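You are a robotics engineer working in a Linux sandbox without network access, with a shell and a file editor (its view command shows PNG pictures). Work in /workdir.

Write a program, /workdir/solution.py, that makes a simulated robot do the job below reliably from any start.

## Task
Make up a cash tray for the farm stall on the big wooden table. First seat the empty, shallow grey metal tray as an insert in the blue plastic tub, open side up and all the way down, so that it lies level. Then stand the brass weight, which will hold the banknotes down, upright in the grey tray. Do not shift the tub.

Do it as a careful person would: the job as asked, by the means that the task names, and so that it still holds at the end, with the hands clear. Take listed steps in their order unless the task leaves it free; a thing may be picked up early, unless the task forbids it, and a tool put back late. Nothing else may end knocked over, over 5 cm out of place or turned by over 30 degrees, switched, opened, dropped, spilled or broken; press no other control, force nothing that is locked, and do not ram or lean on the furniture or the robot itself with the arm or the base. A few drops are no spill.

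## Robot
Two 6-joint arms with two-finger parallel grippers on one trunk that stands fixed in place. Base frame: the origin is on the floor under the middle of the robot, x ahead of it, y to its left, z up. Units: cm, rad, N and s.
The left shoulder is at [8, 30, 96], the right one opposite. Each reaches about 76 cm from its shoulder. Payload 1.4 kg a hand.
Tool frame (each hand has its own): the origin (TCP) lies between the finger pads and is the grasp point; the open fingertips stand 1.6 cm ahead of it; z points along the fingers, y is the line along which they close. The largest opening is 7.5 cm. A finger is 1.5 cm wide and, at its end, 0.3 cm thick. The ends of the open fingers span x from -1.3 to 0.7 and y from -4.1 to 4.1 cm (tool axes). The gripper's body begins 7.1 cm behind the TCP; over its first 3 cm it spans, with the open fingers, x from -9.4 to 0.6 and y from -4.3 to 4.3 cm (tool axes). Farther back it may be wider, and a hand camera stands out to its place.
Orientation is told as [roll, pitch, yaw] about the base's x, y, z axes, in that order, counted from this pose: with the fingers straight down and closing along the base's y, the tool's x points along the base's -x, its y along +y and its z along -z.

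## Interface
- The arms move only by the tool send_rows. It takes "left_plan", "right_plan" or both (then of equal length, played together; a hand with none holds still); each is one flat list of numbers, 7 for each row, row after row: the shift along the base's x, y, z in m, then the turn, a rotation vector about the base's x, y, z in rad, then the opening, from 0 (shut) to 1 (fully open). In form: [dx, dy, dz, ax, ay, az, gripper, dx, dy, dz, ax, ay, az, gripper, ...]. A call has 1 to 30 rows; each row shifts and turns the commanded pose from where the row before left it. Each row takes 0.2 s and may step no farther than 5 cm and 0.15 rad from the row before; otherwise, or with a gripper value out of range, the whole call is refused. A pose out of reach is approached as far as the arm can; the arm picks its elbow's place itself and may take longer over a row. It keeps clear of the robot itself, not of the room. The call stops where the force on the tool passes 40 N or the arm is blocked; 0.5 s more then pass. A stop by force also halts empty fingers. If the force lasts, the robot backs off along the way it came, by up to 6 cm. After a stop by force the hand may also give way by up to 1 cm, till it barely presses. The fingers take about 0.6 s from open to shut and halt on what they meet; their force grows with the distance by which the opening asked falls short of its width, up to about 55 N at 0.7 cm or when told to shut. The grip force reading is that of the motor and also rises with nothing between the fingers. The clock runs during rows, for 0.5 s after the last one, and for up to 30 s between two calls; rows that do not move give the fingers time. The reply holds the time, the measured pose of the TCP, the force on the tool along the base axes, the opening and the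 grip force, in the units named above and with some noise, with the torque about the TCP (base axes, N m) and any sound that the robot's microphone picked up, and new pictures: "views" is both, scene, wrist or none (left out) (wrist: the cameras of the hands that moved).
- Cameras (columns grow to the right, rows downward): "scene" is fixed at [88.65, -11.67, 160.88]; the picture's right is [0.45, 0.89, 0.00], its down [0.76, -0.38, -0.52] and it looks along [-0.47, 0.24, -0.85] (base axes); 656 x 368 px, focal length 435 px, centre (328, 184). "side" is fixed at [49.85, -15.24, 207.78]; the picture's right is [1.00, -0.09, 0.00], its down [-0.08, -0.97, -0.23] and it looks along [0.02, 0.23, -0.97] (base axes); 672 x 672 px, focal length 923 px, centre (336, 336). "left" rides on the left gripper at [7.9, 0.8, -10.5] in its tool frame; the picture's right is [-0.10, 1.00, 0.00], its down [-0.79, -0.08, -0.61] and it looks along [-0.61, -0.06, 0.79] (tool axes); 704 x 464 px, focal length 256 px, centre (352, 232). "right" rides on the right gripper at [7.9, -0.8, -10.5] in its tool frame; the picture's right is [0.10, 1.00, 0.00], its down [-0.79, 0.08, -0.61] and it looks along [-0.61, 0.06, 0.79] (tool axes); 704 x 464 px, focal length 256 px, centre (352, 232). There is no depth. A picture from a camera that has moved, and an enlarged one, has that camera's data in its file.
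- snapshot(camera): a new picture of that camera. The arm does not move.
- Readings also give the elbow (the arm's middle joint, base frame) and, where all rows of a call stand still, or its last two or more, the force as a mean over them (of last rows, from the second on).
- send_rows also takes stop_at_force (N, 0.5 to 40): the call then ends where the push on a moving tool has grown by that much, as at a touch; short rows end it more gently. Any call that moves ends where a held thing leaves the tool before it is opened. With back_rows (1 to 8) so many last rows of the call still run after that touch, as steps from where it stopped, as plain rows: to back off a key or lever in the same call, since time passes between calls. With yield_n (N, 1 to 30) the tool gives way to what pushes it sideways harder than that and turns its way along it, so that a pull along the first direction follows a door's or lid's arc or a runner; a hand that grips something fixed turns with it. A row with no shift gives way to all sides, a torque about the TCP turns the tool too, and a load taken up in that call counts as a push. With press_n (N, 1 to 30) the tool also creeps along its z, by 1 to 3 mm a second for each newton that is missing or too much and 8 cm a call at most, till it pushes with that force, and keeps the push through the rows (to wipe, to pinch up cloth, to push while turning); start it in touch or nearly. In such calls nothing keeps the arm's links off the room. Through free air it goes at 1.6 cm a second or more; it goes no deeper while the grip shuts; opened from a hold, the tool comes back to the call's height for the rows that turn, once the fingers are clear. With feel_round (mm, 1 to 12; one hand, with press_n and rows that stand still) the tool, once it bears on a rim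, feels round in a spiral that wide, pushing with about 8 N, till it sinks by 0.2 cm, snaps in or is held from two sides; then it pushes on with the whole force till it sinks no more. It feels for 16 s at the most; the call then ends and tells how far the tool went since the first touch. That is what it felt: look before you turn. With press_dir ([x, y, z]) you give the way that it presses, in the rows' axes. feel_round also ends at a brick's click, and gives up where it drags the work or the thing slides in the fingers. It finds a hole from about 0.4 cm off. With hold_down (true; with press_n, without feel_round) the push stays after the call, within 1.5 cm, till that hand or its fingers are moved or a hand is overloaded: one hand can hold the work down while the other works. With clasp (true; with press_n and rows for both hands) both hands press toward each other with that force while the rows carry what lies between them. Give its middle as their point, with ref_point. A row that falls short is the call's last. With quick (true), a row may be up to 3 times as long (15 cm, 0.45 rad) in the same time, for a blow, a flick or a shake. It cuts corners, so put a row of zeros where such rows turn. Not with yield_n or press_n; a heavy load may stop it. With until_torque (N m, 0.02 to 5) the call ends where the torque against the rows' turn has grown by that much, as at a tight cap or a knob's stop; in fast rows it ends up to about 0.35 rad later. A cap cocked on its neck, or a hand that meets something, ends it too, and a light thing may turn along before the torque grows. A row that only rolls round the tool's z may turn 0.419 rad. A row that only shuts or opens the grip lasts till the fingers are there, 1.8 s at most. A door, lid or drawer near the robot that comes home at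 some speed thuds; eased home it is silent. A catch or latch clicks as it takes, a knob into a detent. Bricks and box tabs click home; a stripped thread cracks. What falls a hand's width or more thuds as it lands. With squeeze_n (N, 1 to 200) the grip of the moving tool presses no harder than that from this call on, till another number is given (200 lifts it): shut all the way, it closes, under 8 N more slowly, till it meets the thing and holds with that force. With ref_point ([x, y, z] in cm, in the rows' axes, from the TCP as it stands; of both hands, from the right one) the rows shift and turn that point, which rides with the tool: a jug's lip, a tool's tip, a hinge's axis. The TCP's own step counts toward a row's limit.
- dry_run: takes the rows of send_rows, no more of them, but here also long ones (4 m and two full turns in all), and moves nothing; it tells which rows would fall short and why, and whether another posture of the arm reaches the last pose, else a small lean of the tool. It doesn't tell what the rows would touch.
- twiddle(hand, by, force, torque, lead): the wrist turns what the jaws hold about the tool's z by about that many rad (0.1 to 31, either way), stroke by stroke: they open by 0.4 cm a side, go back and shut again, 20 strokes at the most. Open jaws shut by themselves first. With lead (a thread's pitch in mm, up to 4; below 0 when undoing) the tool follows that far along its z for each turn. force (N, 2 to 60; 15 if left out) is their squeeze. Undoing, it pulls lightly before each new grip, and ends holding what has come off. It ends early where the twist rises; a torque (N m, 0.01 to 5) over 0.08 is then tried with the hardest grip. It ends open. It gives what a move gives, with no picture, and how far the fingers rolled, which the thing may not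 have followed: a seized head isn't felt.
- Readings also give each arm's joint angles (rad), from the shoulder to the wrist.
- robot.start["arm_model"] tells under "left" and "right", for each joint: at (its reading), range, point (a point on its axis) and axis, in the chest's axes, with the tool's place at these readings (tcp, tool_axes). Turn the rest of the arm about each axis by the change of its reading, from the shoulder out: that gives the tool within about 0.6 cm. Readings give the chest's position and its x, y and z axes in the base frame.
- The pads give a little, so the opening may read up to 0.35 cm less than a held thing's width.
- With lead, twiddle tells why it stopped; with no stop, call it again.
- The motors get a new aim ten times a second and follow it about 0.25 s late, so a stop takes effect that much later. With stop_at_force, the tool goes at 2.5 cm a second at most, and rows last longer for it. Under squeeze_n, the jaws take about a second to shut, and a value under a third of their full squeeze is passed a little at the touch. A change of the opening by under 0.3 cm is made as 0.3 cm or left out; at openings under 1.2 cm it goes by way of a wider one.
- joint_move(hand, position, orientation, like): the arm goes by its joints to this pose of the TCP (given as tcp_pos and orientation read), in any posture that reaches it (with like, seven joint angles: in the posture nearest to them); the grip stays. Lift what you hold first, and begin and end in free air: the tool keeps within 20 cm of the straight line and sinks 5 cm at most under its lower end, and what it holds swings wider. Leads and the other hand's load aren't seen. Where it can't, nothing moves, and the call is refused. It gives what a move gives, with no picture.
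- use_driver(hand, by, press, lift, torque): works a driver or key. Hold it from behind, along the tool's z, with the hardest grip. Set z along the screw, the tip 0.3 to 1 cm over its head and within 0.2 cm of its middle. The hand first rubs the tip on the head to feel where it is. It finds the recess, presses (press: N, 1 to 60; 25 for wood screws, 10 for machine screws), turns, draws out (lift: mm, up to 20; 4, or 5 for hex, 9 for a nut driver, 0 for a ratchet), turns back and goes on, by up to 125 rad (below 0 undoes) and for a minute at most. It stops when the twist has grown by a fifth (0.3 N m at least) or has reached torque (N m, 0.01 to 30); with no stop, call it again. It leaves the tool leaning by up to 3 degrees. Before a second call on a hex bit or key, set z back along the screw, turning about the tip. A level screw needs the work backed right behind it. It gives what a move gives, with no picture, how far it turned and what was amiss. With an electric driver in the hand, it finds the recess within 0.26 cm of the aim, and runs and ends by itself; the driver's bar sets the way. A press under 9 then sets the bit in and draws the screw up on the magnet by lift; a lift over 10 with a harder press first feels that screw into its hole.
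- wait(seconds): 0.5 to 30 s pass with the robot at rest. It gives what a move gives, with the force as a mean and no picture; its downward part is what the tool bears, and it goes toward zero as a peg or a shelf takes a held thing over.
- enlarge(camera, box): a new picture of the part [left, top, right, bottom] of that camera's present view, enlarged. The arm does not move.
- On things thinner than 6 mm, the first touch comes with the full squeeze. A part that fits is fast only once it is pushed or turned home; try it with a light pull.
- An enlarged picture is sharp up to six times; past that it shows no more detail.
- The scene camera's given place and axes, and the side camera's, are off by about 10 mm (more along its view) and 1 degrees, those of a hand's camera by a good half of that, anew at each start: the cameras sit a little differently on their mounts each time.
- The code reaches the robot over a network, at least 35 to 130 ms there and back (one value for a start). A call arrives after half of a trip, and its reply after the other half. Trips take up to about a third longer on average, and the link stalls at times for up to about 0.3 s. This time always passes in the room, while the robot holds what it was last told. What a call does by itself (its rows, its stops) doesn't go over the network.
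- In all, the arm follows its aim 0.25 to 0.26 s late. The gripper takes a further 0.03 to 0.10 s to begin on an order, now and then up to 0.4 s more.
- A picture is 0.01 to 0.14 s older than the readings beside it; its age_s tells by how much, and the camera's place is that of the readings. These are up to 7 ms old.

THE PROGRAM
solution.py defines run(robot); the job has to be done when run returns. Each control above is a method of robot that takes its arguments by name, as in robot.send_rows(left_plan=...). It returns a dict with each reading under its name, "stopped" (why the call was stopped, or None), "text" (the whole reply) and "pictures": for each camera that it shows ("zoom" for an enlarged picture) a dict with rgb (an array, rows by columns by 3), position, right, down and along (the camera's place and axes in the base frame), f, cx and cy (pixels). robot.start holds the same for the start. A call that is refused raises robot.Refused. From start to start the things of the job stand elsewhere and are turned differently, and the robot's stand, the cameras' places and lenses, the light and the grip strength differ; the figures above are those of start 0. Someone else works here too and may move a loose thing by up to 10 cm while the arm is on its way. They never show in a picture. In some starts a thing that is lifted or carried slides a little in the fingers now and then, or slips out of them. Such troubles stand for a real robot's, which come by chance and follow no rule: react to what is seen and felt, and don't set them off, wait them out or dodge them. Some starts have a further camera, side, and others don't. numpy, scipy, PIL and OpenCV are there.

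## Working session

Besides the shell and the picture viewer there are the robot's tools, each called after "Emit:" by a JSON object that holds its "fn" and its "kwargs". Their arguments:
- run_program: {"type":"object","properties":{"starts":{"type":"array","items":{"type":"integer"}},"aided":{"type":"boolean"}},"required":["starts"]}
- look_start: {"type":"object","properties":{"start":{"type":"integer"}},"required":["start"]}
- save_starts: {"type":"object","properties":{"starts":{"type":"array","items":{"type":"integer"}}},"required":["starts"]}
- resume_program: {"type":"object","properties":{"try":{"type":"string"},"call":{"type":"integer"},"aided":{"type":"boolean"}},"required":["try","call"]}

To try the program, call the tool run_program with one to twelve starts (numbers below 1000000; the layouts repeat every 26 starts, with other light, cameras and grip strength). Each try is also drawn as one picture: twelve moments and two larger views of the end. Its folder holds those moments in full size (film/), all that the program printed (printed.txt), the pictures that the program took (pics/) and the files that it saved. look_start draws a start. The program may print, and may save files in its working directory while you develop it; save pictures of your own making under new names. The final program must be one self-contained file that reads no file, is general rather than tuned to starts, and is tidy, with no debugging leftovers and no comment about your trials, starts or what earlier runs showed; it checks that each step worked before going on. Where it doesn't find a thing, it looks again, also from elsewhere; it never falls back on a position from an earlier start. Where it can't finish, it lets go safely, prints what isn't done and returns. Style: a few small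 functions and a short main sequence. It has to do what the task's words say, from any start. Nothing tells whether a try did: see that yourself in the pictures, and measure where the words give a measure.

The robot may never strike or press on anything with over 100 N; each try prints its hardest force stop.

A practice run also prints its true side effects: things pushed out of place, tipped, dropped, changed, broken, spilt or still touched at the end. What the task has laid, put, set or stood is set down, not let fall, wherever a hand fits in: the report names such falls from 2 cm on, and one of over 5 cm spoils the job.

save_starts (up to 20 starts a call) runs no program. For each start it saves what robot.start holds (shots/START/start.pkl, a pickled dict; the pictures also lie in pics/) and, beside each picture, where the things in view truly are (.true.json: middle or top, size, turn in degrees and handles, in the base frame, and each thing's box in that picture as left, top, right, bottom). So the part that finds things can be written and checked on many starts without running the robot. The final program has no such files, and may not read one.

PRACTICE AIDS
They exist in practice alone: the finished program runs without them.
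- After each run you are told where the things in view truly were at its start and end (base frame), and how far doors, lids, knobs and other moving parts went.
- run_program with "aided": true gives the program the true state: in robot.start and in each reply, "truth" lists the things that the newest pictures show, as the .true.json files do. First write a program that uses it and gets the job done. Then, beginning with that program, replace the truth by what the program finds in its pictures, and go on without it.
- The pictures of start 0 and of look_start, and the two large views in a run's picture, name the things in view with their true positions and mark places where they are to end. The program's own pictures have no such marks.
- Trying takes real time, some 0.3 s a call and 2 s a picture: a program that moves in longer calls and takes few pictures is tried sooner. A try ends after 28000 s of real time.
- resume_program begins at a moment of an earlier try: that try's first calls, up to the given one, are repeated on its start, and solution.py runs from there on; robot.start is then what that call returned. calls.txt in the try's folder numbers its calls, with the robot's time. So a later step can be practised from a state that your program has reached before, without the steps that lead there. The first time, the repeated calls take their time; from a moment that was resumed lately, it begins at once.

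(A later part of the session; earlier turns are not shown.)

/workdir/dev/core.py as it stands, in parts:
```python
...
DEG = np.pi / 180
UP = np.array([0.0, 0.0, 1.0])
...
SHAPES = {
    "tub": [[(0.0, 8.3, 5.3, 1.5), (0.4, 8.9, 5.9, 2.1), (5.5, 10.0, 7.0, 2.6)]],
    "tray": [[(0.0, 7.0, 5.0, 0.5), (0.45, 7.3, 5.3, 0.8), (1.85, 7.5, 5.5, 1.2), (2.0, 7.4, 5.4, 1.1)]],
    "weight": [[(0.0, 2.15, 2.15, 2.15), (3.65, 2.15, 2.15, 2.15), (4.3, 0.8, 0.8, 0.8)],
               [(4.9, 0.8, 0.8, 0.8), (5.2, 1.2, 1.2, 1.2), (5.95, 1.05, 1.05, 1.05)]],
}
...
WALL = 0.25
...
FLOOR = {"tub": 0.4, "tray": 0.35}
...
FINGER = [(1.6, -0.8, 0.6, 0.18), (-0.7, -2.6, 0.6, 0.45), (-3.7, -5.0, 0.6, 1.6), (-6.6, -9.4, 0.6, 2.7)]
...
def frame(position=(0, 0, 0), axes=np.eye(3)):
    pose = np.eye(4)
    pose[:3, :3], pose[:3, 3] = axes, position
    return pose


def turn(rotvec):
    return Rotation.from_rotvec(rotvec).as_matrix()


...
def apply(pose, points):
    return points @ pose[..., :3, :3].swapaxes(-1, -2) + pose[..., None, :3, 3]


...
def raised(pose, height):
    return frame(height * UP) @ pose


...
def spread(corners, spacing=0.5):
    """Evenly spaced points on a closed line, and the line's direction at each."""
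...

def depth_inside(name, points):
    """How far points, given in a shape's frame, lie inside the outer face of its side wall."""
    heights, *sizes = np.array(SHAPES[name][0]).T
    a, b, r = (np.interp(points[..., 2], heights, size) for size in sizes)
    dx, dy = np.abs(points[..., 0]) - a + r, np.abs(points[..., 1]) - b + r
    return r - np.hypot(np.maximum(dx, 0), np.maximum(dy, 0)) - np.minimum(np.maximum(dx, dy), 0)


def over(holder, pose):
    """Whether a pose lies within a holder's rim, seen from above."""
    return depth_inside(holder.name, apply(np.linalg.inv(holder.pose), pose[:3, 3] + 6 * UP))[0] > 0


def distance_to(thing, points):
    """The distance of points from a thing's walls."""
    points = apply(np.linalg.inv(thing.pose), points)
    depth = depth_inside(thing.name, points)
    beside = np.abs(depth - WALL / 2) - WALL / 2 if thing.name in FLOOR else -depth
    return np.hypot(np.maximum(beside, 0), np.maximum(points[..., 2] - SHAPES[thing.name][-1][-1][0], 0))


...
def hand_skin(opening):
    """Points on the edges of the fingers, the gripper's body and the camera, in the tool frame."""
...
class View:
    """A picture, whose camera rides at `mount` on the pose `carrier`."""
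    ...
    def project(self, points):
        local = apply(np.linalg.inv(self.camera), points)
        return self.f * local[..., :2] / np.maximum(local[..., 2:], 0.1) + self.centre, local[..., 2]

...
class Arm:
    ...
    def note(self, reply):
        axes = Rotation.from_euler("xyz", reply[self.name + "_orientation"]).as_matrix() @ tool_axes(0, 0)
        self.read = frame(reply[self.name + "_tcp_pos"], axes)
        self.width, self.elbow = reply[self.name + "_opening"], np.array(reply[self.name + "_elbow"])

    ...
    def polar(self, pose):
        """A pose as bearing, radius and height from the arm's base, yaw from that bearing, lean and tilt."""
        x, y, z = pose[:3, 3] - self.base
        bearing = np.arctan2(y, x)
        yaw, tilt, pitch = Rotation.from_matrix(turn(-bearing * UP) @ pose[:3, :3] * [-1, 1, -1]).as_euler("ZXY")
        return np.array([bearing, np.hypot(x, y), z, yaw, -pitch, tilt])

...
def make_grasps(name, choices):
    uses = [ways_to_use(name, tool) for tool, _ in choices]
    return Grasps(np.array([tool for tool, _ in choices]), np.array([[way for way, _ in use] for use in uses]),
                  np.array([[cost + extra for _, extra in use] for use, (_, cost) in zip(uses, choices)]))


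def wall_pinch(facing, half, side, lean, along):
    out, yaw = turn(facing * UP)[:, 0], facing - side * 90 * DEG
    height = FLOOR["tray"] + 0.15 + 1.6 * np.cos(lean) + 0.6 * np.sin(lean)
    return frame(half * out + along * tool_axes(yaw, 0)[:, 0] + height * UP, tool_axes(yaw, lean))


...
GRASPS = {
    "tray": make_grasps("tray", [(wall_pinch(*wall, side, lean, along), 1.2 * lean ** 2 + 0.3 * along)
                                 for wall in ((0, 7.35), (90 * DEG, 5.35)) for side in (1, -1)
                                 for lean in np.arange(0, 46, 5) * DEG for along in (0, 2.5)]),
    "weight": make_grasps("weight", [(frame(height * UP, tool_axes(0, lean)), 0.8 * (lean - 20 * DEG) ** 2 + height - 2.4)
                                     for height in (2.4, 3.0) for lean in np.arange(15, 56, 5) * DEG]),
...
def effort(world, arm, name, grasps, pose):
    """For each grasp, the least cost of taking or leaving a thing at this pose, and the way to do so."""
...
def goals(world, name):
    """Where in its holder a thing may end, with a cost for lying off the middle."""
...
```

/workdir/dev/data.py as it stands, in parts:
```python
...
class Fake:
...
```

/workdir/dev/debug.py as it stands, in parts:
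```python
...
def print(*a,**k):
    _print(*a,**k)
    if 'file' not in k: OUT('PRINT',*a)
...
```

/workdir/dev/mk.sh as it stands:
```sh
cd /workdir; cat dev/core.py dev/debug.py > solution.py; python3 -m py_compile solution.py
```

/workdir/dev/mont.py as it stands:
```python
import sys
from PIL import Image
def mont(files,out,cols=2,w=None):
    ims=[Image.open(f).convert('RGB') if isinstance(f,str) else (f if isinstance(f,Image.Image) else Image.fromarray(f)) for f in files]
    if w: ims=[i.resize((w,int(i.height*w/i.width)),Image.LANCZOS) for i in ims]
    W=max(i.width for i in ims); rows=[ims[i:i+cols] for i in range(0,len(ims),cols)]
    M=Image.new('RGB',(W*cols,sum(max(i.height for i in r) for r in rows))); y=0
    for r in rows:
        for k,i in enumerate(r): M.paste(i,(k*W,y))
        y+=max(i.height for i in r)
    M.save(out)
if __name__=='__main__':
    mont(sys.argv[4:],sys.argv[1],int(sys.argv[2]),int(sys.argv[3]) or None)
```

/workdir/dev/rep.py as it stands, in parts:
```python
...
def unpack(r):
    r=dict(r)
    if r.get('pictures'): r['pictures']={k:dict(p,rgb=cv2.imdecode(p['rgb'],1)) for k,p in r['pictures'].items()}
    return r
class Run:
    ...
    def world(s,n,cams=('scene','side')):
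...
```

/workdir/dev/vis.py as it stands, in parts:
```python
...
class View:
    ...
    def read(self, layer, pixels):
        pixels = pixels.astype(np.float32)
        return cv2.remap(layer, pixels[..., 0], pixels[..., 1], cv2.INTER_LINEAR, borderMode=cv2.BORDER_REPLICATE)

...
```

```bash
cd /workdir; cat dev/rep.py dev/events.py; python3 dev/events.py runs/011_start37 runs/010_start11; grep -n -A22 "PLAN weight" runs/011_start36/out.txt | cut -c1-170 | head -50
```

```text
from data import *
def unpack(r):
    r=dict(r)
    if r.get('pictures'): r['pictures']={k:dict(p,rgb=cv2.imdecode(p['rgb'],1)) for k,p in r['pictures'].items()}
    return r
class Run:
        st,s.log,s.looks=pickle.load(open(path+'/log.pkl','rb')); s.start=unpack(st); s.i=0
    def __getattr__(s,k):
        if k not in('snapshot','enlarge'): raise AttributeError(k)
        def f(**kw):
            while s.log[s.i][0]!=k or s.log[s.i][1]['camera']!=kw['camera']: s.i+=1
            s.i+=1; return unpack(s.log[s.i-1][2])
        return f
    def world(s,n,cams=('scene','side')):
        s.i,st,arm,name,a,k=s.looks[n]; w=World(s)
        const=lambda nm,g,held:HELD[nm] if held else RESTING if g[2]<0.1 else LOOSE
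        for nm,d in st['things'].items():
            t=w.things[nm]=Belief(d['pose'],const(nm,d['sigma'],nm in[x['held'] for x in st['arms']]),nm); t.grasp=d['grasp']
        w.cameras={nm:Belief(p,FIRM) for nm,p in st['cams'].items() if nm in cams}
        for A,d in zip(w.arms,st['arms']):
            A.__dict__.update({k:v for k,v in d.items() if k!='sigma'}); A.seen_at=d.get('seen_at',raised(A.read,30)); A.held=w.things.get(d['held'])
        return w,w.arms[arm=='right'],name
    def hand(s,n):
        i,st,arm,*_=s.looks[n]
        while s.log[i][1].get('camera')!=arm: i+=1
        r=unpack(s.log[i][2]); return r['pictures'][arm],r.get('truth')
from rep import *
import re
# prints true pose changes of things while not held, tub drift, and grip/release heights
for d in sys.argv[1:]:
    r=Run(d); print('==',d); prev={}; tub0=None; tub=None
    held=False
    for i,(k,kw,rep) in enumerate(r.log):
        if k=='send_rows':
            arm='left' if 'left_plan' in kw else 'right'
            if kw[arm+'_plan'][6]==0: prev={}
            held=kw[arm+'_plan'][6]==0
            if rep['stopped']: print('  ',i,rep['stopped'][:60],'tcp',rep[arm+'_tcp_pos'])
        for t in rep.get('truth') or []:
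            n=t['name']
            if n=='blue tray':
                tub=np.r_[t['top'][:2],t['yaw']]; tub0=tub if tub0 is None else tub0
            if n in('nut catch tray','500 gram weight') and not held:
                c=np.array(t['centre'])
                if n in prev and np.linalg.norm(c-prev[n][0])>0.35: print('  ',i,n,'moved',prev[n],'->',t['centre'],t['yaw'],t['tilt'])
                if n not in prev and t['tilt']>2: print('  ',i,n,'TILTED',t['centre'],t['tilt'])
                prev[n]=(c,t['yaw'])
    if tub is not None: print('   tub drift',(tub-tub0).round(2))
== runs/011_start37
   92 nut catch tray moved (array([58. ,  8.9, 81. ]), 170.0) -> [63.2, 6.7, 81.0] 169.0 0
   293 stopped in row 1 (right hand): the held thing left the tool; tcp [59.97, -38.14, 88.45]
   tub drift [0. 0. 0.]
== runs/010_start11
   30 nut catch tray moved (array([61. , 15.4, 81. ]), -154.0) -> [60.9, 14.9, 81.0] -154.0 0
   31 nut catch tray moved (array([60.9, 14.9, 81. ]), -154.0) -> [59.6, 7.9, 81.0] -154.0 0
   tub drift [0.1 0.  0. ]
85:PLAN weight call 109 right tcp [0.0 0.0 2.4] r=52.3 yaw,lean,tilt=[-24 50 0] m=14.4 -> rest [-1.5 0.0 0.3] tip 0 cpu 0.1
86-   move left z=100.0 calls 2 err [-0.09 -0.05 -0.14][-0.2 0.2 0.3] lead [-0.33 0.00 0.05][0.1 0.1 0.8] m 9.8
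87-   move right z=91.0 calls 1 err [-0.71 -0.24 -0.03][0.1 0.9 0.8] lead [0.36 0.13 -0.06][0.2 -0.5 -0.4] m 12.4
88-   move right z=89.9 calls 1 err [-0.03 -0.11 -0.09][-0.2 0.1 -0.2] lead [0.39 0.25 0.02][0.4 -0.6 -0.2] m 12.4
89- LOOK 12 call 116 t=135.0 cpu 3.0 right tub:0.82/0.89/0.75 tray:0.63/0.65/0.71 weight:0.66/0.63/0.72 hand+[-0.51 0.26 0.25][1.4 0.3 -0.1] w=7.5
90-      tray [59.19 7.14 80.40] yaw 24.7 tilt 0.0 | err [0.59 -0.16 -0.00] yaw 0.7 T tilt 0
91-      weight [53.65 -8.51 80.00] yaw 0.4 tilt 0.0 | err [0.65 -0.11 -0.05] yaw 8.4 T tilt 0
92-   move right z=86.9 calls 2 err [-0.01 0.08 -0.11][-0.0 -0.3 0.0] lead [-0.10 -0.19 -0.60][-0.6 0.7 -0.1] m 13.2
93- LOOK 13 call 121 t=140.7 cpu 3.2 right tub:0.80/0.89/0.72 tray:0.62/0.67/0.00 weight:0.72/0.63/0.69 hand+[-0.08 0.06 0.01][0.1 -0.1 0.1] w=7.5
94-      tray [59.20 7.11 80.40] yaw 24.5 tilt 0.0 | err [0.60 -0.19 -0.00] yaw 0.5 T tilt 0
95-      weight [53.64 -8.53 80.00] yaw 0.4 tilt 0.0 | err [0.64 -0.13 -0.05] yaw 8.4 T tilt 0
96-   move right z=82.4 calls 3 err [1.16 0.16 1.63][1.1 -3.5 -0.5] lead [-2.16 -0.98 -2.83][-3.4 5.8 1.4] m 14.3
97- LOOK 14 call 127 t=147.5 cpu 2.8 right tub:0.80/0.89/0.71 tray:0.66/0.65/0.00 weight:0.74/0.15/0.73 hand+[-0.11 -0.06 0.12][-0.0 -0.2 -0.1] w=7.48
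98-      tray [59.34 7.42 80.40] yaw 23.9 tilt 0.0 | err [0.54 -0.18 -0.00] yaw -0.1 T tilt 0
99-      weight [53.64 -8.55 80.00] yaw 0.5 tilt 0.0 | err [0.64 -0.15 -0.05] yaw 8.5 T tilt 0
100-   move right z=82.4 calls 3 err [1.13 0.09 1.69][1.3 -3.5 0.1] lead [-2.13 -1.09 -2.89][-3.6 5.8 1.0] m 14.3
101-PRINT the fingers did not get down to the weight; looking again
102-   move right z=91.0 calls 1 err [-1.28 -1.07 -2.07][-2.6 3.2 0.9] lead [0.28 0.07 0.87][0.4 -0.9 0.1] m 12.8
103-   move right z=100.0 calls 2 err [0.17 -0.18 0.45][-0.4 -0.3 0.0] lead [-0.15 0.19 -0.03][0.3 -0.2 0.1] m 8.6
104-FIND call 135 tub [58.55 6.91 80.00] yaw 23.7 tilt 0.0 | err [0.55 -0.19 0.00] yaw 0.7 T tilt None
105-FIND call 135 tray [59.34 7.45 80.40] yaw 23.5 tilt 0.0 | err [0.64 -0.05 0.00] yaw 0.5 T tilt 0
106-FIND call 135 weight [53.57 -8.49 80.00] yaw 0.1 tilt 0.0 | err [0.57 -0.09 -0.05] yaw 8.1 T tilt 0
107:PLAN weight call 135 left tcp [0.0 0.0 2.4] r=61.2 yaw,lean,tilt=[-21 40 0] m=5.4 -> rest [0.0 0.0 0.3] tip 0 cpu 0.1
108-   move left z=91.0 calls 1 err [0.26 0.60 0.53][-0.4 -0.6 1.3] lead [-0.30 -0.28 -0.48][0.5 0.5 -0.5] m 3.5
109-   move left z=89.9 calls 1 err [-0.05 0.02 0.11][0.2 0.2 0.2] lead [-0.25 -0.30 -0.59][0.4 0.4 -0.7] m 3.5
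110- LOOK 15 call 140 t=168.6 cpu 2.2 left tub:0.80/0.89/0.81 tray:0.64/0.65/0.00 weight:0.65/0.00/0.74 hand+[0.81 0.45 -0.91][1.6 -0.8 1.6] w=7.5
111-      tray [59.30 7.36 80.40] yaw 23.4 tilt 0.0 | err [0.60 -0.14 0.00] yaw 0.4 T tilt 0
112-      weight [53.62 -8.47 80.00] yaw 0.2 tilt 0.0 | err [0.62 -0.07 -0.05] yaw 8.2 T tilt 0
113-   move left z=86.9 calls 3 err [-0.07 -0.05 -0.29][-0.0 0.2 -0.2] lead [0.04 -0.22 1.38][-0.9 -0.9 0.1] m 4.6
114- LOOK 16 call 146 t=173.8 cpu 2.5 left tub:0.82/0.86/0.73 tray:0.64/0.66/0.00 weight:0.67/0.00/0.73 hand+[-0.08 -0.09 -0.12][-0.2 0.0 0.4] w=7.5
115-      tray [59.29 7.35 80.40] yaw 23.4 tilt 0.0 | err [0.59 -0.15 0.00] yaw 0.4 T tilt 0
116-      weight [53.66 -8.42 80.00] yaw 0.3 tilt 0.0 | err [0.66 -0.02 -0.05] yaw 8.3 T tilt 0
117-   move left z=82.4 calls 3 err [0.07 0.07 -0.21][0.2 -0.3 -0.3] lead [-0.03 0.11 -0.48][0.3 0.5 0.1] m 5.5
118- LOOK 17 call 152 t=180.1 cpu 2.2 left tub:0.82/0.75/0.35 tray:0.63/0.66/0.00 weight:0.70/0.00/0.70 hand+[-0.05 0.04 0.10][-0.2 0.0 0.3] w=7.5
119-      tray [59.28 7.35 80.40] yaw 23.3 tilt 0.0 | err [0.58 -0.15 0.00] yaw 0.3 T tilt 0
120-      weight [53.66 -8.37 80.00] yaw 0.2 tilt 0.0 | err [0.66 0.03 -0.05] yaw 8.2 T tilt 0
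121-   move left z=82.4 calls 0 err [0.01 0.06 -0.11][0.1 -0.3 0.1] lead [-0.07 0.13 -0.45][0.3 0.5 -0.0] m 5.5
122-   grip 0 -> 4.24 drift [-0.08 0.02 -0.04][0.1 0.1 -0.2] at z=82.25
123-   move left z=83.3 calls 6 err [-0.03 0.13 -0.46][0.4 0.2 0.1] lead [1.43 -1.50 3.94][-4.6 -4.7 -0.6] m 5.0
124-   move left z=85.8 calls 3 err [0.18 -0.12 0.27][-0.1 -0.2 -0.0] lead [0.99 -1.25 5.11][-5.1 -5.2 -0.5] m 4.4
125- LOOK 18 call 165 t=192.3 cpu 2.2 left tub:0.83/0.84/0.78 tray:0.63/0.63/0.00 weight:0.56/0.00/0.68 hand+[-0.02 0.04 -0.27][-0.3 0.2 0.4] w=4.22
126-      tray [59.30 7.35 80.40] yaw 23.3 tilt 0.0 | err [0.60 -0.15 0.00] yaw 0.3 T tilt 0
127-      weight [53.77 -8.48 83.40] yaw 0.6 tilt 0.5 | err [0.66 -0.06 0.15] yaw 12.6 T tilt 0
128-      grasp [-0.01 0.09 -0.05][0.2 -0.1 -0.1]
129-   STOPPED stopped in row 5 (left hand): the held thing left the tool; the commanded pose is now the measured one
--
138:PLAN weight call 174 left tcp [0.0 0.0 2.4] r=59.4 yaw,lean,tilt=[18 40 -0] m=6.0 -> rest [0.0 0.0 0.3] tip 0 cpu 0.1
139-   move left z=91.0 calls 1 err [-0.12 -0.01 1.00][-1.0 -0.8 -0.1] lead [0.12 -0.04 -0.51][0.5 0.3 0.4] m 3.6
140-   move left z=89.9 calls 2 err [0.02 -0.05 -0.03][0.1 0.1 0.0] lead [0.31 0.00 -0.31][-0.1 -0.3 0.4] m 3.8
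141- LOOK 19 call 180 t=217.9 cpu 2.4 left tub:0.82/0.88/0.78 tray:0.64/0.54/0.69 weight:0.26/0.27/0.30 hand+[0.10 0.01 0.03][-0.0 -0.0 0.0] w=7.5
```

```bash
cd /workdir; cat > dev/t.py <<'EOF'
from rep import *
def skin(opening,k,c):
    z, back, front, thick = np.transpose(FINGER)
    y = opening / 2 + k * thick + c
    finger = spread(np.r_[np.c_[front, y, z], np.c_[back, y, z][::-1]],0.2)[0]
    return np.r_[finger, finger * [1, -1, 1]]
r=Run('runs/011_start36'); w,a,n=r.world(15); w0,a,n=r.world(14)
for k,c in((1,0),(1.2,.05)):
    S=skin(7.5,k,c); d=distance_to(w0.things['tub'],apply(a.pose,S)); i=d.argmin(); print(k,d[i].round(2),S[i].round(1),apply(np.linalg.inv(w0.things['tub'].pose)@a.pose,S)[i].round(1), depth_inside('tub',apply(np.linalg.inv(w0.things['tub'].pose)@a.pose,S))[i].round(2))
    P=apply(np.linalg.inv(w0.things['tub'].pose)@a.pose,S); dd=depth_inside('tub',P)
    m=(abs(P[:,2]-5.5)<0.4)&(dd>-1.5)
    print(np.c_[S[m],P[m,2],dd[m]].round(2))
import glob
for d in sorted(glob.glob('runs/01[01]_*')):
    r=Run(d)
    for j in range(len(r.looks)-1):
        st=r.looks[j][1]; st2=r.looks[j+1][1]
        for A,B in zip(st['arms'],st2['arms']):
            if A['held']=='tray' and B['held'] is None:
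                # find release call
                i0,i1=r.looks[j][0],r.looks[j+1][0]
                rel=[i for i in range(i0,i1) if r.log[i][0]=='send_rows' and r.log[i][1].get(A['name']+'_plan',[0]*7)[6]>0]
                if not rel: continue
                w,a,n=r.world(j+1); a=w.arms[A['name']=='right']; a.note(r.log[rel[0]][2])
                if not over(w.things['tub'],a.pose): continue
                out=[]
                for k,c in((1,0),(1.2,.05)):
                    S=skin(a.width,k,c); P=apply(np.linalg.inv(w.things['tub'].pose)@a.pose,S); dd=depth_inside('tub',P)-WALL; dd[P[:,2]>5.5]=9; out.append((dd.min().round(2),S[dd.argmin()].round(1).tolist()))
                print(d,'lean',round(a.polar(a.pose)[4]/DEG),'w',a.width,out)
EOF
OMP_NUM_THREADS=1 python3 dev/t.py;  python3 dev/events.py runs/01[01]_* | grep -E "==|drift" | paste - -
```

```text
1 0.7 [ 0.6  5.2 -3.2] [-10.1  -6.3   5.5] -0.7
[[ 0.6   4.87 -2.46  5.1  -0.81]
 [ 0.6   4.95 -2.65  5.21 -0.77]
 [ 0.6   5.02 -2.83  5.32 -0.73]
 [ 0.6   5.09 -3.02  5.44 -0.7 ]
 [ 0.6   5.16 -3.21  5.55 -0.7 ]
 [ 0.6   5.23 -3.39  5.66 -0.71]
 [ 0.6   5.3  -3.58  5.77 -0.74]
 [ 0.6   5.38 -3.77  5.89 -0.77]]
1.2 0.41 [ 0.6  5.5 -3.1] [-9.9 -6.1  5.5] -0.41
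[[ 0.6   5.21 -2.59  5.18 -0.52]
 [ 0.6   5.29 -2.77  5.29 -0.47]
 [ 0.6   5.38 -2.95  5.4  -0.43]
 [ 0.6   5.46 -3.13  5.51 -0.41]
 [ 0.6   5.54 -3.31  5.62 -0.42]
 [ 0.6   5.63 -3.5   5.73 -0.44]
 [ 0.6   5.71 -3.68  5.84 -0.47]]
runs/010_start0 lean 33 w 0.91 [(np.float64(1.01), [0.6, -2.0, -3.6]), (np.float64(0.62), [0.6, -2.4, -3.7])]
runs/010_start11 lean 51 w 0.9 [(np.float64(0.46), [0.6, -2.5, -4.9]), (np.float64(0.04), [0.6, -2.9, -4.8])]
runs/010_start12 lean 41 w 0.9 [(np.float64(0.97), [0.6, 2.3, -4.3]), (np.float64(0.54), [0.6, 2.7, -4.4])]
runs/010_start2 lean 40 w 0.91 [(np.float64(0.92), [0.6, 2.2, -4.1]), (np.float64(0.5), [0.6, 2.7, -4.2])]
runs/010_start3 lean 36 w 0.92 [(np.float64(0.87), [0.6, 2.2, -4.0]), (np.float64(0.51), [0.6, 2.5, -3.9])]
runs/010_start7 lean 39 w 0.91 [(np.float64(0.33), [0.6, 2.2, -4.1]), (np.float64(-0.1), [0.6, 2.7, -4.2])]
runs/011_start26 lean 25 w 0.84 [(np.float64(1.41), [0.6, -1.5, -2.5]), (np.float64(1.1), [0.6, -1.9, -2.6])]
runs/011_start27 lean 19 w 0.82 [(np.float64(1.37), [0.6, -1.4, -2.1]), (np.float64(1.08), [0.6, -1.7, -2.2])]
runs/011_start28 lean 41 w 0.9 [(np.float64(0.69), [0.6, 2.4, -4.5]), (np.float64(0.23), [0.6, 2.8, -4.6])]
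runs/011_start29 lean 30 w 0.91 [(np.float64(0.99), [0.6, 1.9, -3.4]), (np.float64(0.62), [0.6, 2.3, -3.5])]
runs/011_start30 lean 44 w 0.88 [(np.float64(1.38), [0.6, 2.1, -3.8]), (np.float64(1.03), [0.6, 2.4, -3.7])]
runs/011_start31 lean 26 w 0.91 [(np.float64(1.16), [0.6, 1.8, -3.0]), (np.float64(0.81), [0.6, 2.2, -3.1])]
runs/011_start32 lean 31 w 0.9 [(np.float64(1.23), [0.6, 1.9, -3.4]), (np.float64(0.86), [0.6, 2.3, -3.5])]
runs/011_start33 lean 38 w 0.9 [(np.float64(1.08), [0.6, 2.3, -4.3]), (np.float64(0.7), [0.6, 2.7, -4.2])]
runs/011_start34 lean 41 w 0.9 [(np.float64(0.93), [0.6, -2.4, -4.5]), (np.float64(0.47), [0.6, -2.8, -4.6])]
runs/011_start35 lean 32 w 0.92 [(np.float64(1.04), [0.6, -2.1, -3.8]), (np.float64(0.69), [0.6, -2.4, -3.7])]
runs/011_start36 lean 18 w 0.86 [(np.float64(1.49), [0.6, -1.6, -2.6]), (np.float64(1.22), [0.6, -1.9, -2.6])]
runs/011_start37 lean 44 w 0.92 [(np.float64(0.64), [0.6, -2.3, -4.3]), (np.float64(0.2), [0.6, -2.8, -4.4])]
== runs/010_start0	   tub drift [0. 0. 0.]
== runs/010_start11	   tub drift [0.1 0.  0. ]
== runs/010_start12	   tub drift [ 0.  -0.1  0. ]
== runs/010_start2	   tub drift [0. 0. 0.]
== runs/010_start3	   tub drift [0.1 0.  0. ]
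== runs/010_start7	   tub drift [-0.1  0.2  0. ]
== runs/011_start26	   tub drift [0. 0. 0.]
== runs/011_start27	   tub drift [0. 0. 0.]
== runs/011_start28	   tub drift [0. 0. 0.]
== runs/011_start29	   tub drift [0. 0. 0.]
== runs/011_start30	   tub drift [-4.8  2.8  3. ]
== runs/011_start31	   tub drift [0. 0. 0.]
== runs/011_start32	   tub drift [0. 0. 0.]
== runs/011_start33	   tub drift [0.2 0.1 0. ]
== runs/011_start34	   tub drift [0. 0. 0.]
== runs/011_start35	   tub drift [0. 0. 0.]
== runs/011_start36	   tub drift [ 0.1  0.3 -1. ]
== runs/011_start37	   tub drift [0. 0. 0.]
```

```bash
cd /workdir; cat > dev/t.py <<'EOF'
from rep import *
r=Run('runs/011_start36'); i=r.looks[14][0]
ims=[]
w,a,n=r.world(15); w0,a,n=r.world(14)
for j in range(i,i+3):
    k,kw,rep=r.log[j]; p=list(unpack(rep)['pictures'].values())[0]
    im=p['rgb'][...,::-1].copy(); cv2.imwrite(f'/tmp/a{j-i}.png',im)
    if k=='enlarge':
        v=View(p,w0.cameras[kw['camera']])
        for q in v.project(apply(a.pose,hand_skin(7.5)))[0]: cv2.circle(im,(int(q[0]),int(q[1])),1,(0,255,0),-1)
    cv2.imwrite(f'/tmp/b{j-i}.png',im); print(im.shape)
EOF
OMP_NUM_THREADS=1 python3 dev/t.py; python3 dev/mont.py /tmp/m.png 2 800 /tmp/a0.png /tmp/b0.png /tmp/b1.png /tmp/a2.png
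```

```text
(368, 656, 3)
(672, 672, 3)
(464, 704, 3)
```

View /tmp/m.png

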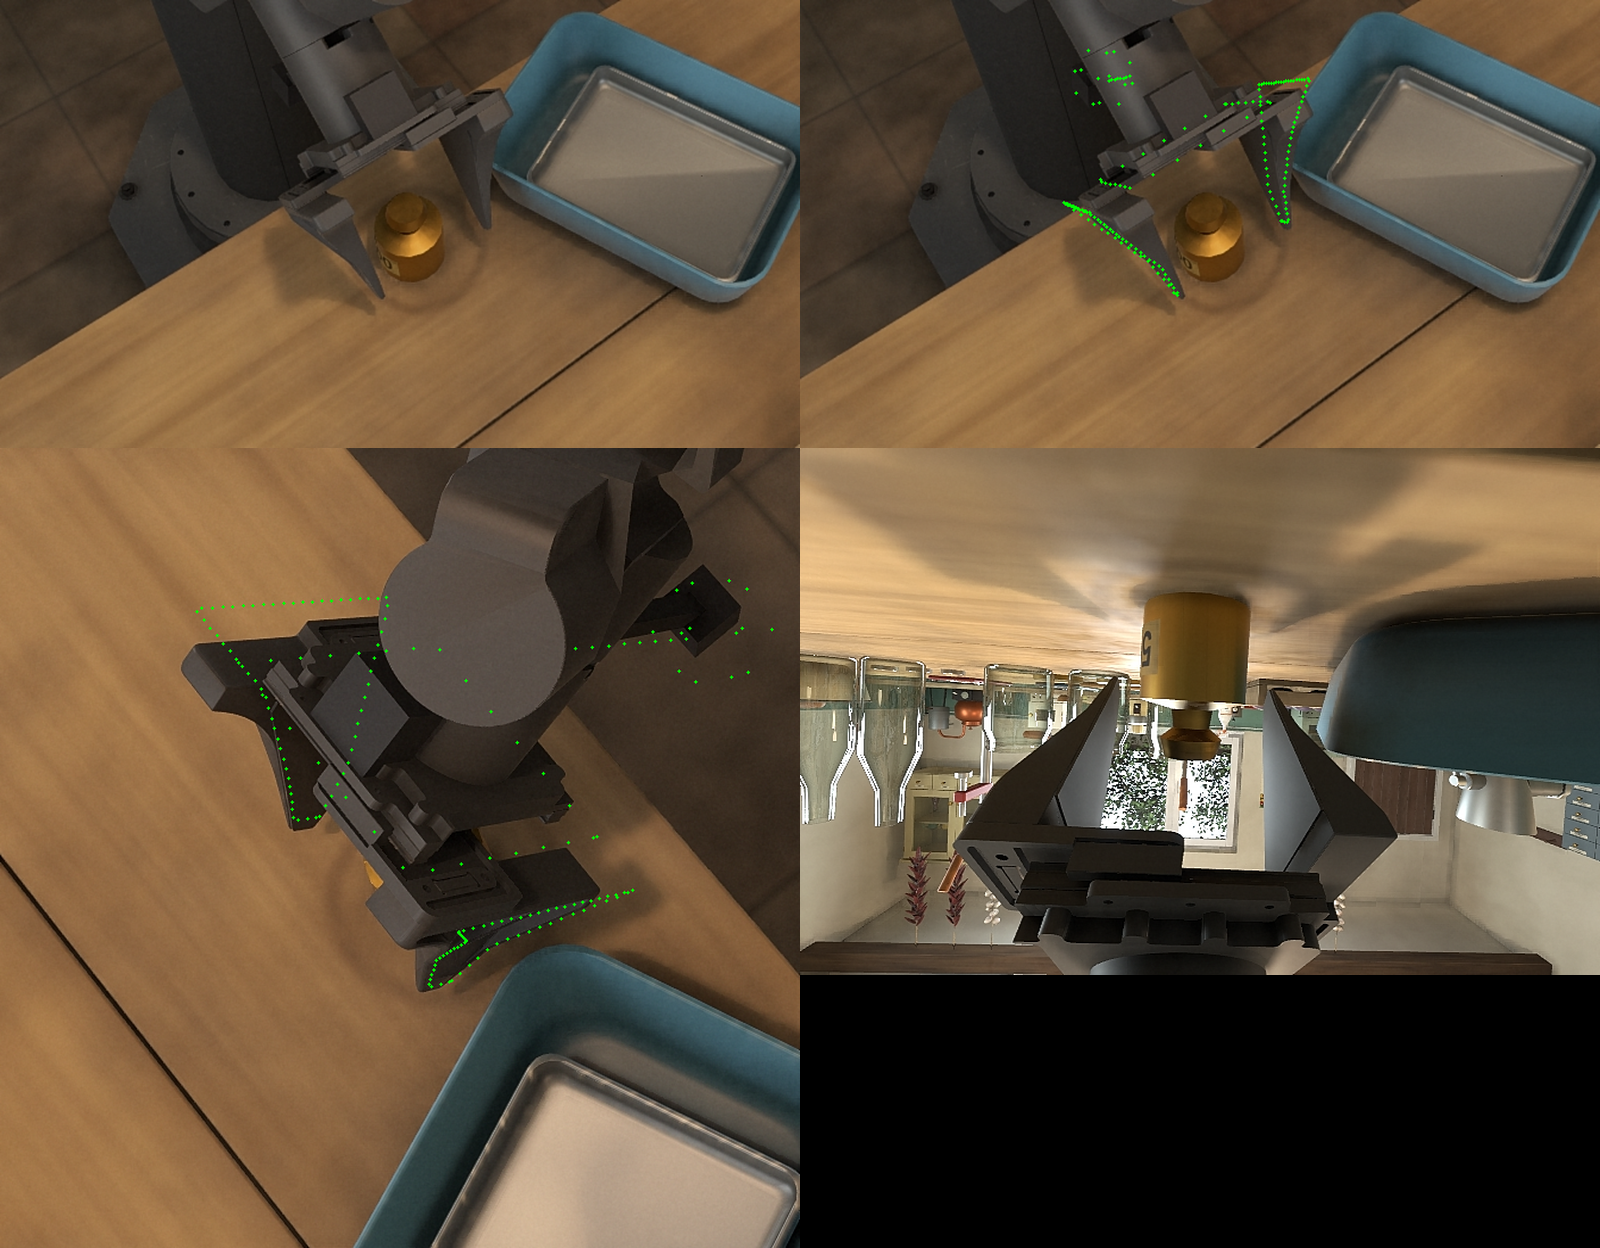

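```bash
cd /workdir; cp dev/core.py dev/core_012.py; python3 - <<'EOF'
s=open('dev/core.py').read()
s=s.replace('''def depth_inside(name, points):
    """How far points, given in a shape's frame, lie inside the outer face of its side wall."""
    heights, *sizes = np.array(SHAPES[name][0]).T
    a, b, r = (np.interp(points[..., 2], heights, size) for size in sizes)
''','''def depth_inside(name, points, rounding=1.0):
    """How far points, given in a shape's frame, lie inside the outer face of its side wall."""
    heights, *sizes = (np.array(SHAPES[name][0]) * [1, 1, 1, rounding]).T
    a, b, r = (np.interp(points[..., 2], heights, size) for size in sizes)
''')
s=s.replace('''    """The distance of points from a thing's walls."""
    points = apply(np.linalg.inv(thing.pose), points)
    depth = depth_inside(thing.name, points)
    beside = np.abs(depth - WALL / 2) - WALL / 2 if thing.name in FLOOR else -depth
''','''    """The distance of points from a thing's walls, whose corners count as square on the outside."""
    points = apply(np.linalg.inv(thing.pose), points)
    depth = depth_inside(thing.name, points)
    beside = np.maximum(depth - WALL, -depth_inside(thing.name, points, 0)) if thing.name in FLOOR else -depth
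''')
s=s.replace('''    z, back, front, thick = np.transpose(FINGER)
    y = opening / 2 + 1.2 * thick + 0.05
''','''    z, back, front, thick = np.transpose([FINGER[0], FINGER[-1]])
    y = opening / 2 + thick
''')
open('dev/core.py','w').write(s)
EOF
cat > dev/tmap.py <<'EOF'
from tplan import *
r,w=world(3)
w.things['tray'].pose=frame([58,45,80]); w.things['weight'].pose=frame([58,-45,80])
tray0=w.things['tray'].pose
for x in (54,58,60,62,64,66):
  for y in (0,4,8,12,16):
    row=[];row2=[]
    for yaw in range(0,180,10):
        w.things['tub'].pose=frame([x,y,80],turn(yaw*DEG*UP)); w.things['tray'].pose=tray0
        f=min((effort(w,a,'tray',GRASPS['tray'],e)[0]+c).min() for a in w.arms for e,c in goals(w,'tray'))
        w.things['tray'].pose=raised(w.things['tub'].pose,0.4)
        g=min((effort(w,a,'weight',GRASPS['weight'],e)[0]+c).min() for a in w.arms for e,c in goals(w,'weight')[1::3])
        row.append(f); row2.append(g)
    fm=lambda r:' '.join(' -' if v==np.inf else f'{min(v,99):2.0f}' for v in r)
    print(x,f'{y:2d}',fm(row),' | ',fm(row2))
EOF
OMP_NUM_THREADS=1 python3 dev/tmap.py; cat lay.py | head -20; python3 - <<'EOF'
import sys; sys.path.insert(0,'dev')
from data import *
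for s in range(13):
    T=Fake(s).truth; print(s,{n:(T[n][:2,3].round().tolist(),round(np.degrees(np.arctan2(T[n][1,0],T[n][0,0])))%180) for n in T})
EOF
```

```text
54  0  1  1  1  1  1  1  1  1  1  1  1  1  1  1  1  1  1  1  |   0  0  0  0  0 -0 -0 -0  0  0  0 -0 -0 -0  0  0  0  0
54  4  0  0  0  0  0  1  1  1  0  0  0  0  0  0  1  1  1  0  |   0  0 -0 -0 -0 -0 -0 -0 -0 -0 -0  0  0  0  0  0  0  0
54  8  0  0  0  0  0  0  0  0  0  0  0  0  0  0  0  0  0  0  |   0 -0 -0 -0 -0 -0 -0 -0 -0 -0 -0 -0 -0 -0  0 -0 -0  0
54 12  0  0  0  0  0  0  0  0  0  0  0  0  0  0  0  0  0  0  |  -0 -0 -0 -0 -0 -0 -0 -0 -0 -0 -0 -0 -0 -0 -0 -0 -0 -0
54 16  0  0  0  0  0  0  0  0  0  0  0  0  0  0  0  0  0  0  |  -0 -0 -0 -0 -0 -0 -0 -0 -0 -0 -0 -0 -0 -0 -0 -0 -0 -0
58  0  2  1  1  1  1  1  1  1  1  1  1  1  1  1  1  1  1  1  |   0  0  0  0  0  0  0  0  0  0  0  0  0  0  0  0  0  0
58  4  1  1  1  1  1  1  1  1  1  1  1  1  1  1  2  1  1  2  |   0  0  0  0  0  0  0  0  0  0  0  0  0  0  0  0  0  0
58  8  1  1  1  1  1  1  1  1  1  1  1  1  1  1  1  2  2  1  |   0  0  0  0  0 -0 -0 -0 -0  0  0  0  0  0  0  0  0  0
58 12  1  0  0  0  0  1  1  1  1  1  0  0  0  0  0  1  1  1  |   0  0  0  0 -0 -0 -0 -0 -0 -0 -0 -0  0  0  0  0  0  0
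58 16  0  0  0  0  0  0  0  1  1  0  0  0  0  0  0  0  0  0  |   0  0  0 -0 -0 -0 -0 -0 -0 -0 -0 -0 -0  0  0  0  0  0
60  0  3  2  1  1  1  2  2  2  1  1  1  2  2  2  1  1  1  2  |   0  0  0  0  0  0  0  0  0  0  0  0  0  0  0  0  0  0
60  4  2  1  1  1  1  1  1  1  1  1  1  1  1  2  2  2  2  3  |   0  0  0  0  0  0  0  0  0  0  0  0  0  0  0  0  0  0
60  8  1  1  1  1  1  1  1  1  1  1  1  1  1  1  2  4  4  3  |   0  0  0  0  0  0  0  0  0  0  0  0  0  0  0  0  0  0
60 12  1  1  1  1  1  1  1  1  1  1  1  1  1  1  1  2  2  2  |   0  0  0  0  0  0  0  0  0  0  0  0  0  0  0  0  0  0
60 16  1  1  0  0  1  1  1  1  1  1  1  1  0  0  1  1  2  2  |   0  0  0  0  0 -0 -0 -0 -0 -0 -0  0  0  0  0  0  0  0
62  0  7  3  2  2  2  2  3  2  2  2  2  2  3  2  2  2  2  3  |   0  0  0  0  0  0  0  0  0  0  0  0  0  0  0  0  0  0
62  4  4  2  1  1  1  1  2  2  1  1  1  1  2  4  3  3  3 10  |   0  0  0  0  0  0  0  0  0  0  0  0  0  0  0  0  0  0
62  8  3  1  1  1  1  1  1  1  1  1  1  1  1  2  4  8  8  6  |   0  0  0  0  0  0  0  0  0  0  0  0  0  0  0  0  0  0
62 12  3  1  1  1  1  1  1  1  1  1  1  1  1  1  2  4  7  4  |   0  0  0  0  0  0  0  0  0  0  0  0  0  0  0  0  0  0
62 16  2  1  1  1  1  1  1  1  1  1  1  1  1  1  1  2  3  3  |   0  0  0  0  0  0  0  0  0  0  0  0  0  0  0  0  0  0
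64  0  -  -  4  3  3  4 14  4  3  3  3  4 14  4  3  3  4  -  |   1  1  0  0  0  1  1  1  1  1  1  1  1  1  0  0  0  1
64  4  -  4  2  2  2  2  3  3  2  2  2  2  3  -  -  -  -  -  |   0  1  1  0  0  0  0  0  0  0  0  1  1  0  0  0  0  0
64  8  7  3  2  1  1  1  2  2  2  1  1  1  2  3  7  -  -  -  |   0  0  0  0  0  0  0  0  0  0  0  0  0  0  0  0  0  0
64 12  5  2  1  1  1  1  1  2  1  1  1  1  1  2  3  7  9  9  |   0  0  0  0  0  0  0  0  0  0  0  0  0  0  0  0  0  0
64 16  5  2  1  1  1  1  1  1  1  1  1  1  1  1  2  4  8  8  |   0  0  0  0  0  0  0  0  0  0  0  0  0  0  0  0  0  0
66  0  -  -  -  -  -  -  -  -  -  -  -  -  -  -  -  -  -  -  |   1  1  1  1  1  1  2  2  1  1  1  2  2  1  1  1  1  1
66  4  -  -  4  3  3  3  5 14  4  3  3  4  -  -  -  -  -  -  |   1  1  1  1  1  1  1  1  1  1  1  1  1  1  1  0  0  0
66  8  -  7  3  2  2  2  2  4  2  2  2  2  3  7  -  -  -  -  |   0  1  1  1  0  0  0  0  0  0  0  1  1  1  0  0  0  0
66 12 17  5  2  2  2  2  2  2  2  2  2  2  2  3  7  -  -  -  |   0  0  0  0  0  0  0  0  0  0  0  0  0  0  0  0  0  0
66 16 10  4  2  1  1  1  1  2  2  1  1  1  1  2  3  7  -  -  |   0  0  0  0  0  0  0  0  0  0  0  0  0  0  0  0  0  0
import json,glob,pickle,sys
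import numpy as np
from PIL import Image
ids=sorted(int(x.split('/')[1]) for x in glob.glob('shots/*'))
for s in ids:
    d=pickle.load(open(f'shots/{s}/start.pkl','rb'))
    T={}
    for f in glob.glob(f'shots/{s}/pics/*.true.json'):
        for t in json.load(open(f))['things']:
            T.setdefault(t['name'],t)
    print(s,list(d['pictures']), 'L',d['left_tcp_pos'],'R',d['right_tcp_pos'], 'scene',d['pictures']['scene']['position'],d['pictures']['scene']['f'],d['pictures']['scene']['rgb'].shape)
    for n,t in T.items():
        if n in('nut catch tray','500 gram weight','plastic tub') : print('    ',n,t.get('centre'),t['size'],t['yaw'])
    print('    others',[ (n,t.get('centre')) for n,t in T.items() if n not in('nut catch tray','500 gram weight','plastic tub','blue tray')])
0 {'tray': ([59.0, 34.0], 11), 'weight': ([66.0, -11.0], 19), 'tub': ([61.0, 14.0], 54)}
1 {'tray': ([60.0, 42.0], 84), 'weight': ([48.0, -12.0], 50), 'tub': ([57.0, 8.0], 51)}
2 {'tray': ([68.0, 29.0], 163), 'weight': ([48.0, -19.0], 108), 'tub': ([60.0, 0.0], 120)}
3 {'tray': ([62.0, 34.0], 50), 'weight': ([56.0, -27.0], 136), 'tub': ([59.0, 4.0], 125)}
4 {'tray': ([64.0, 45.0], 147), 'weight': ([59.0, -23.0], 117), 'tub': ([65.0, 12.0], 108)}
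5 {'tray': ([58.0, 38.0], 108), 'weight': ([50.0, -20.0], 150), 'tub': ([54.0, 6.0], 77)}
6 {'tray': ([63.0, 32.0], 120), 'weight': ([47.0, -16.0], 11), 'tub': ([62.0, 10.0], 91)}
7 {'tray': ([50.0, 26.0], 88), 'weight': ([56.0, -21.0], 81), 'tub': ([59.0, 0.0], 119)}
8 {'tray': ([55.0, 31.0], 53), 'weight': ([48.0, -14.0], 60), 'tub': ([58.0, 10.0], 174)}
9 {'tray': ([58.0, 26.0], 65), 'weight': ([57.0, -24.0], 52), 'tub': ([55.0, 3.0], 176)}
10 {'tray': ([58.0, 30.0], 52), 'weight': ([53.0, -8.0], 172), 'tub': ([58.0, 7.0], 24)}
11 {'tray': ([61.0, 15.0], 116), 'weight': ([58.0, -38.0], 125), 'tub': ([59.0, -13.0], 92)}
12 {'tray': ([61.0, 20.0], 123), 'weight': ([54.0, -30.0], 66), 'tub': ([58.0, -12.0], 168)}
```

```bash
cd /workdir; grep -h "PLAN tray" runs/*/out.txt | grep -v "tip 0" | cut -c1-200 | head -20; cat > dev/t.py <<'EOF'
from tplan import *
r,w=world(3)
w.things['tray'].pose=frame([58,45,80]); w.things['weight'].pose=frame([58,-45,80])
def ways(name,tool,tips):
    pivot = tool[:3, 3]
    hinge = np.cross(UP, tool[:3, 1]) * np.sign(pivot @ tool[:3, 1])
    return [(frame(axes=turn(end * UP)) @ frame(pivot, turn(hinge * tip * DEG)) @ frame(-pivot), (tip / 5) ** 2/2)
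            for end in (0, np.pi) for tip in tips]
for tips,maxlean,hs in (((0,5,10),45,((0,0),(1,3))),((0,5,10),55,((0,0),(1,3))),((0,5,10,15),55,((0,0),(1,3),(1.8,8)))):
  core.ways_to_use=lambda n,t:ways(n,t,tips)
  G=make_grasps("tray", [(wall_pinch(*wall, side, lean, along), 1.2 * lean ** 2 + 0.3 * along)
                                 for wall in ((0, 7.35), (90 * DEG, 5.35)) for side in (1, -1)
                                 for lean in np.arange(0, maxlean+1, 5) * DEG for along in (0, 2.5)])
  print(tips,maxlean,hs)
  for x in (62,64,66):
   for y in (0,4,8,12):
    row=[]
    for yaw in range(0,180,10):
        w.things['tub'].pose=frame([x,y,80],turn(yaw*DEG*UP))
        row.append(min((effort(w,a,'tray',G,raised(e,h))[0]+c+hc).min() for a in w.arms for e,c in goals(w,'tray') for h,hc in hs))
    fm=lambda r:' '.join(' -' if v==np.inf else f'{min(v,99):2.0f}' for v in r)
    print(x,f'{y:2d}',fm(row))
EOF
OMP_NUM_THREADS=1 python3 dev/t.py
```

```text
(0, 5, 10) 45 ((0, 0), (1, 3))
62  0  6  3  2  2  2  2  3  2  2  2  2  2  3  2  2  2  2  3
62  4  4  2  1  1  1  1  2  2  1  1  1  1  2  4  3  3  3  6
62  8  3  1  1  1  1  1  1  1  1  1  1  1  1  2  4  6  6  5
62 12  2  1  1  1  1  1  1  1  1  1  1  1  1  1  2  3  5  4
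64  0  9  6  4  3  3  4  6  4  3  3  3  4  6  4  3  3  4  6
64  4  7  4  2  2  2  2  3  3  2  2  2  2  3  6  6  6  7 10
64  8  6  3  2  1  1  1  2  2  2  1  1  1  2  3  7 10 12  9
64 12  5  2  1  1  1  1  1  2  1  1  1  1  1  2  3  7  7  7
66  0  - 10  7  6  6  6  7  7  6  6  6  7  7  6  6  6  7 10
66  4 10  7  4  3  3  3  5  6  4  3  3  4  6 10  8 11 12  -
66  8  9  6  3  2  2  2  2  4  2  2  2  2  3  6  9  -  -  -
66 12  8  5  2  2  2  2  2  2  2  2  2  2  2  3  6  9  -  -
(0, 5, 10) 55 ((0, 0), (1, 3))
62  0  6  3  2  2  2  2  3  2  2  2  2  2  3  2  2  2  2  3
62  4  4  2  1  1  1  1  2  2  1  1  1  1  2  4  3  3  3  5
62  8  3  1  1  1  1  1  1  1  1  1  1  1  1  2  4  5  5  5
62 12  2  1  1  1  1  1  1  1  1  1  1  1  1  1  2  3  5  4
64  0  8  5  4  3  3  4  5  4  3  3  3  4  5  4  3  3  4  5
64  4  7  4  2  2  2  2  3  3  2  2  2  2  3  5  5  5  5  6
64  8  6  3  2  1  1  1  2  2  2  1  1  1  2  3  6  6  7  9
64 12  5  2  1  1  1  1  1  2  1  1  1  1  1  2  3  7  7  7
66  0  -  7  5  5  5  5  6  5  5  5  5  5  6  5  5  5  5  7
66  4 10  6  4  3  3  3  5  5  4  3  3  4  5  7  6  6  7 12
66  8  9  6  3  2  2  2  2  4  2  2  2  2  3  6  9 13 13  -
66 12  8  5  2  2  2  2  2  2  2  2  2  2  2  3  6  9  -  -
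(0, 5, 10, 15) 55 ((0, 0), (1, 3), (1.8, 8))
62  0  6  3  2  2  2  2  3  2  2  2  2  2  3  2  2  2  2  3
62  4  4  2  1  1  1  1  2  2  1  1  1  1  2  4  3  3  3  5
62  8  3  1  1  1  1  1  1  1  1  1  1  1  1  2  4  5  5  5
62 12  2  1  1  1  1  1  1  1  1  1  1  1  1  1  2  3  5  4
64  0  8  5  4  3  3  4  5  4  3  3  3  4  5  4  3  3  4  5
64  4  7  4  2  2  2  2  3  3  2  2  2  2  3  5  5  5  5  6
64  8  6  3  2  1  1  1  2  2  2  1  1  1  2  3  6  6  7  9
64 12  5  2  1  1  1  1  1  2  1  1  1  1  1  2  3  7  7  7
66  0 14  7  5  5  5  5  6  5  5  5  5  5  6  5  5  5  5  7
66  4 10  6  4  3  3  3  5  5  4  3  3  4  5  7  6  6  7 12
66  8  9  6  3  2  2  2  2  4  2  2  2  2  3  6  9 12 13 13
66 12  8  5  2  2  2  2  2  2  2  2  2  2  2  3  6  9 10 10
```

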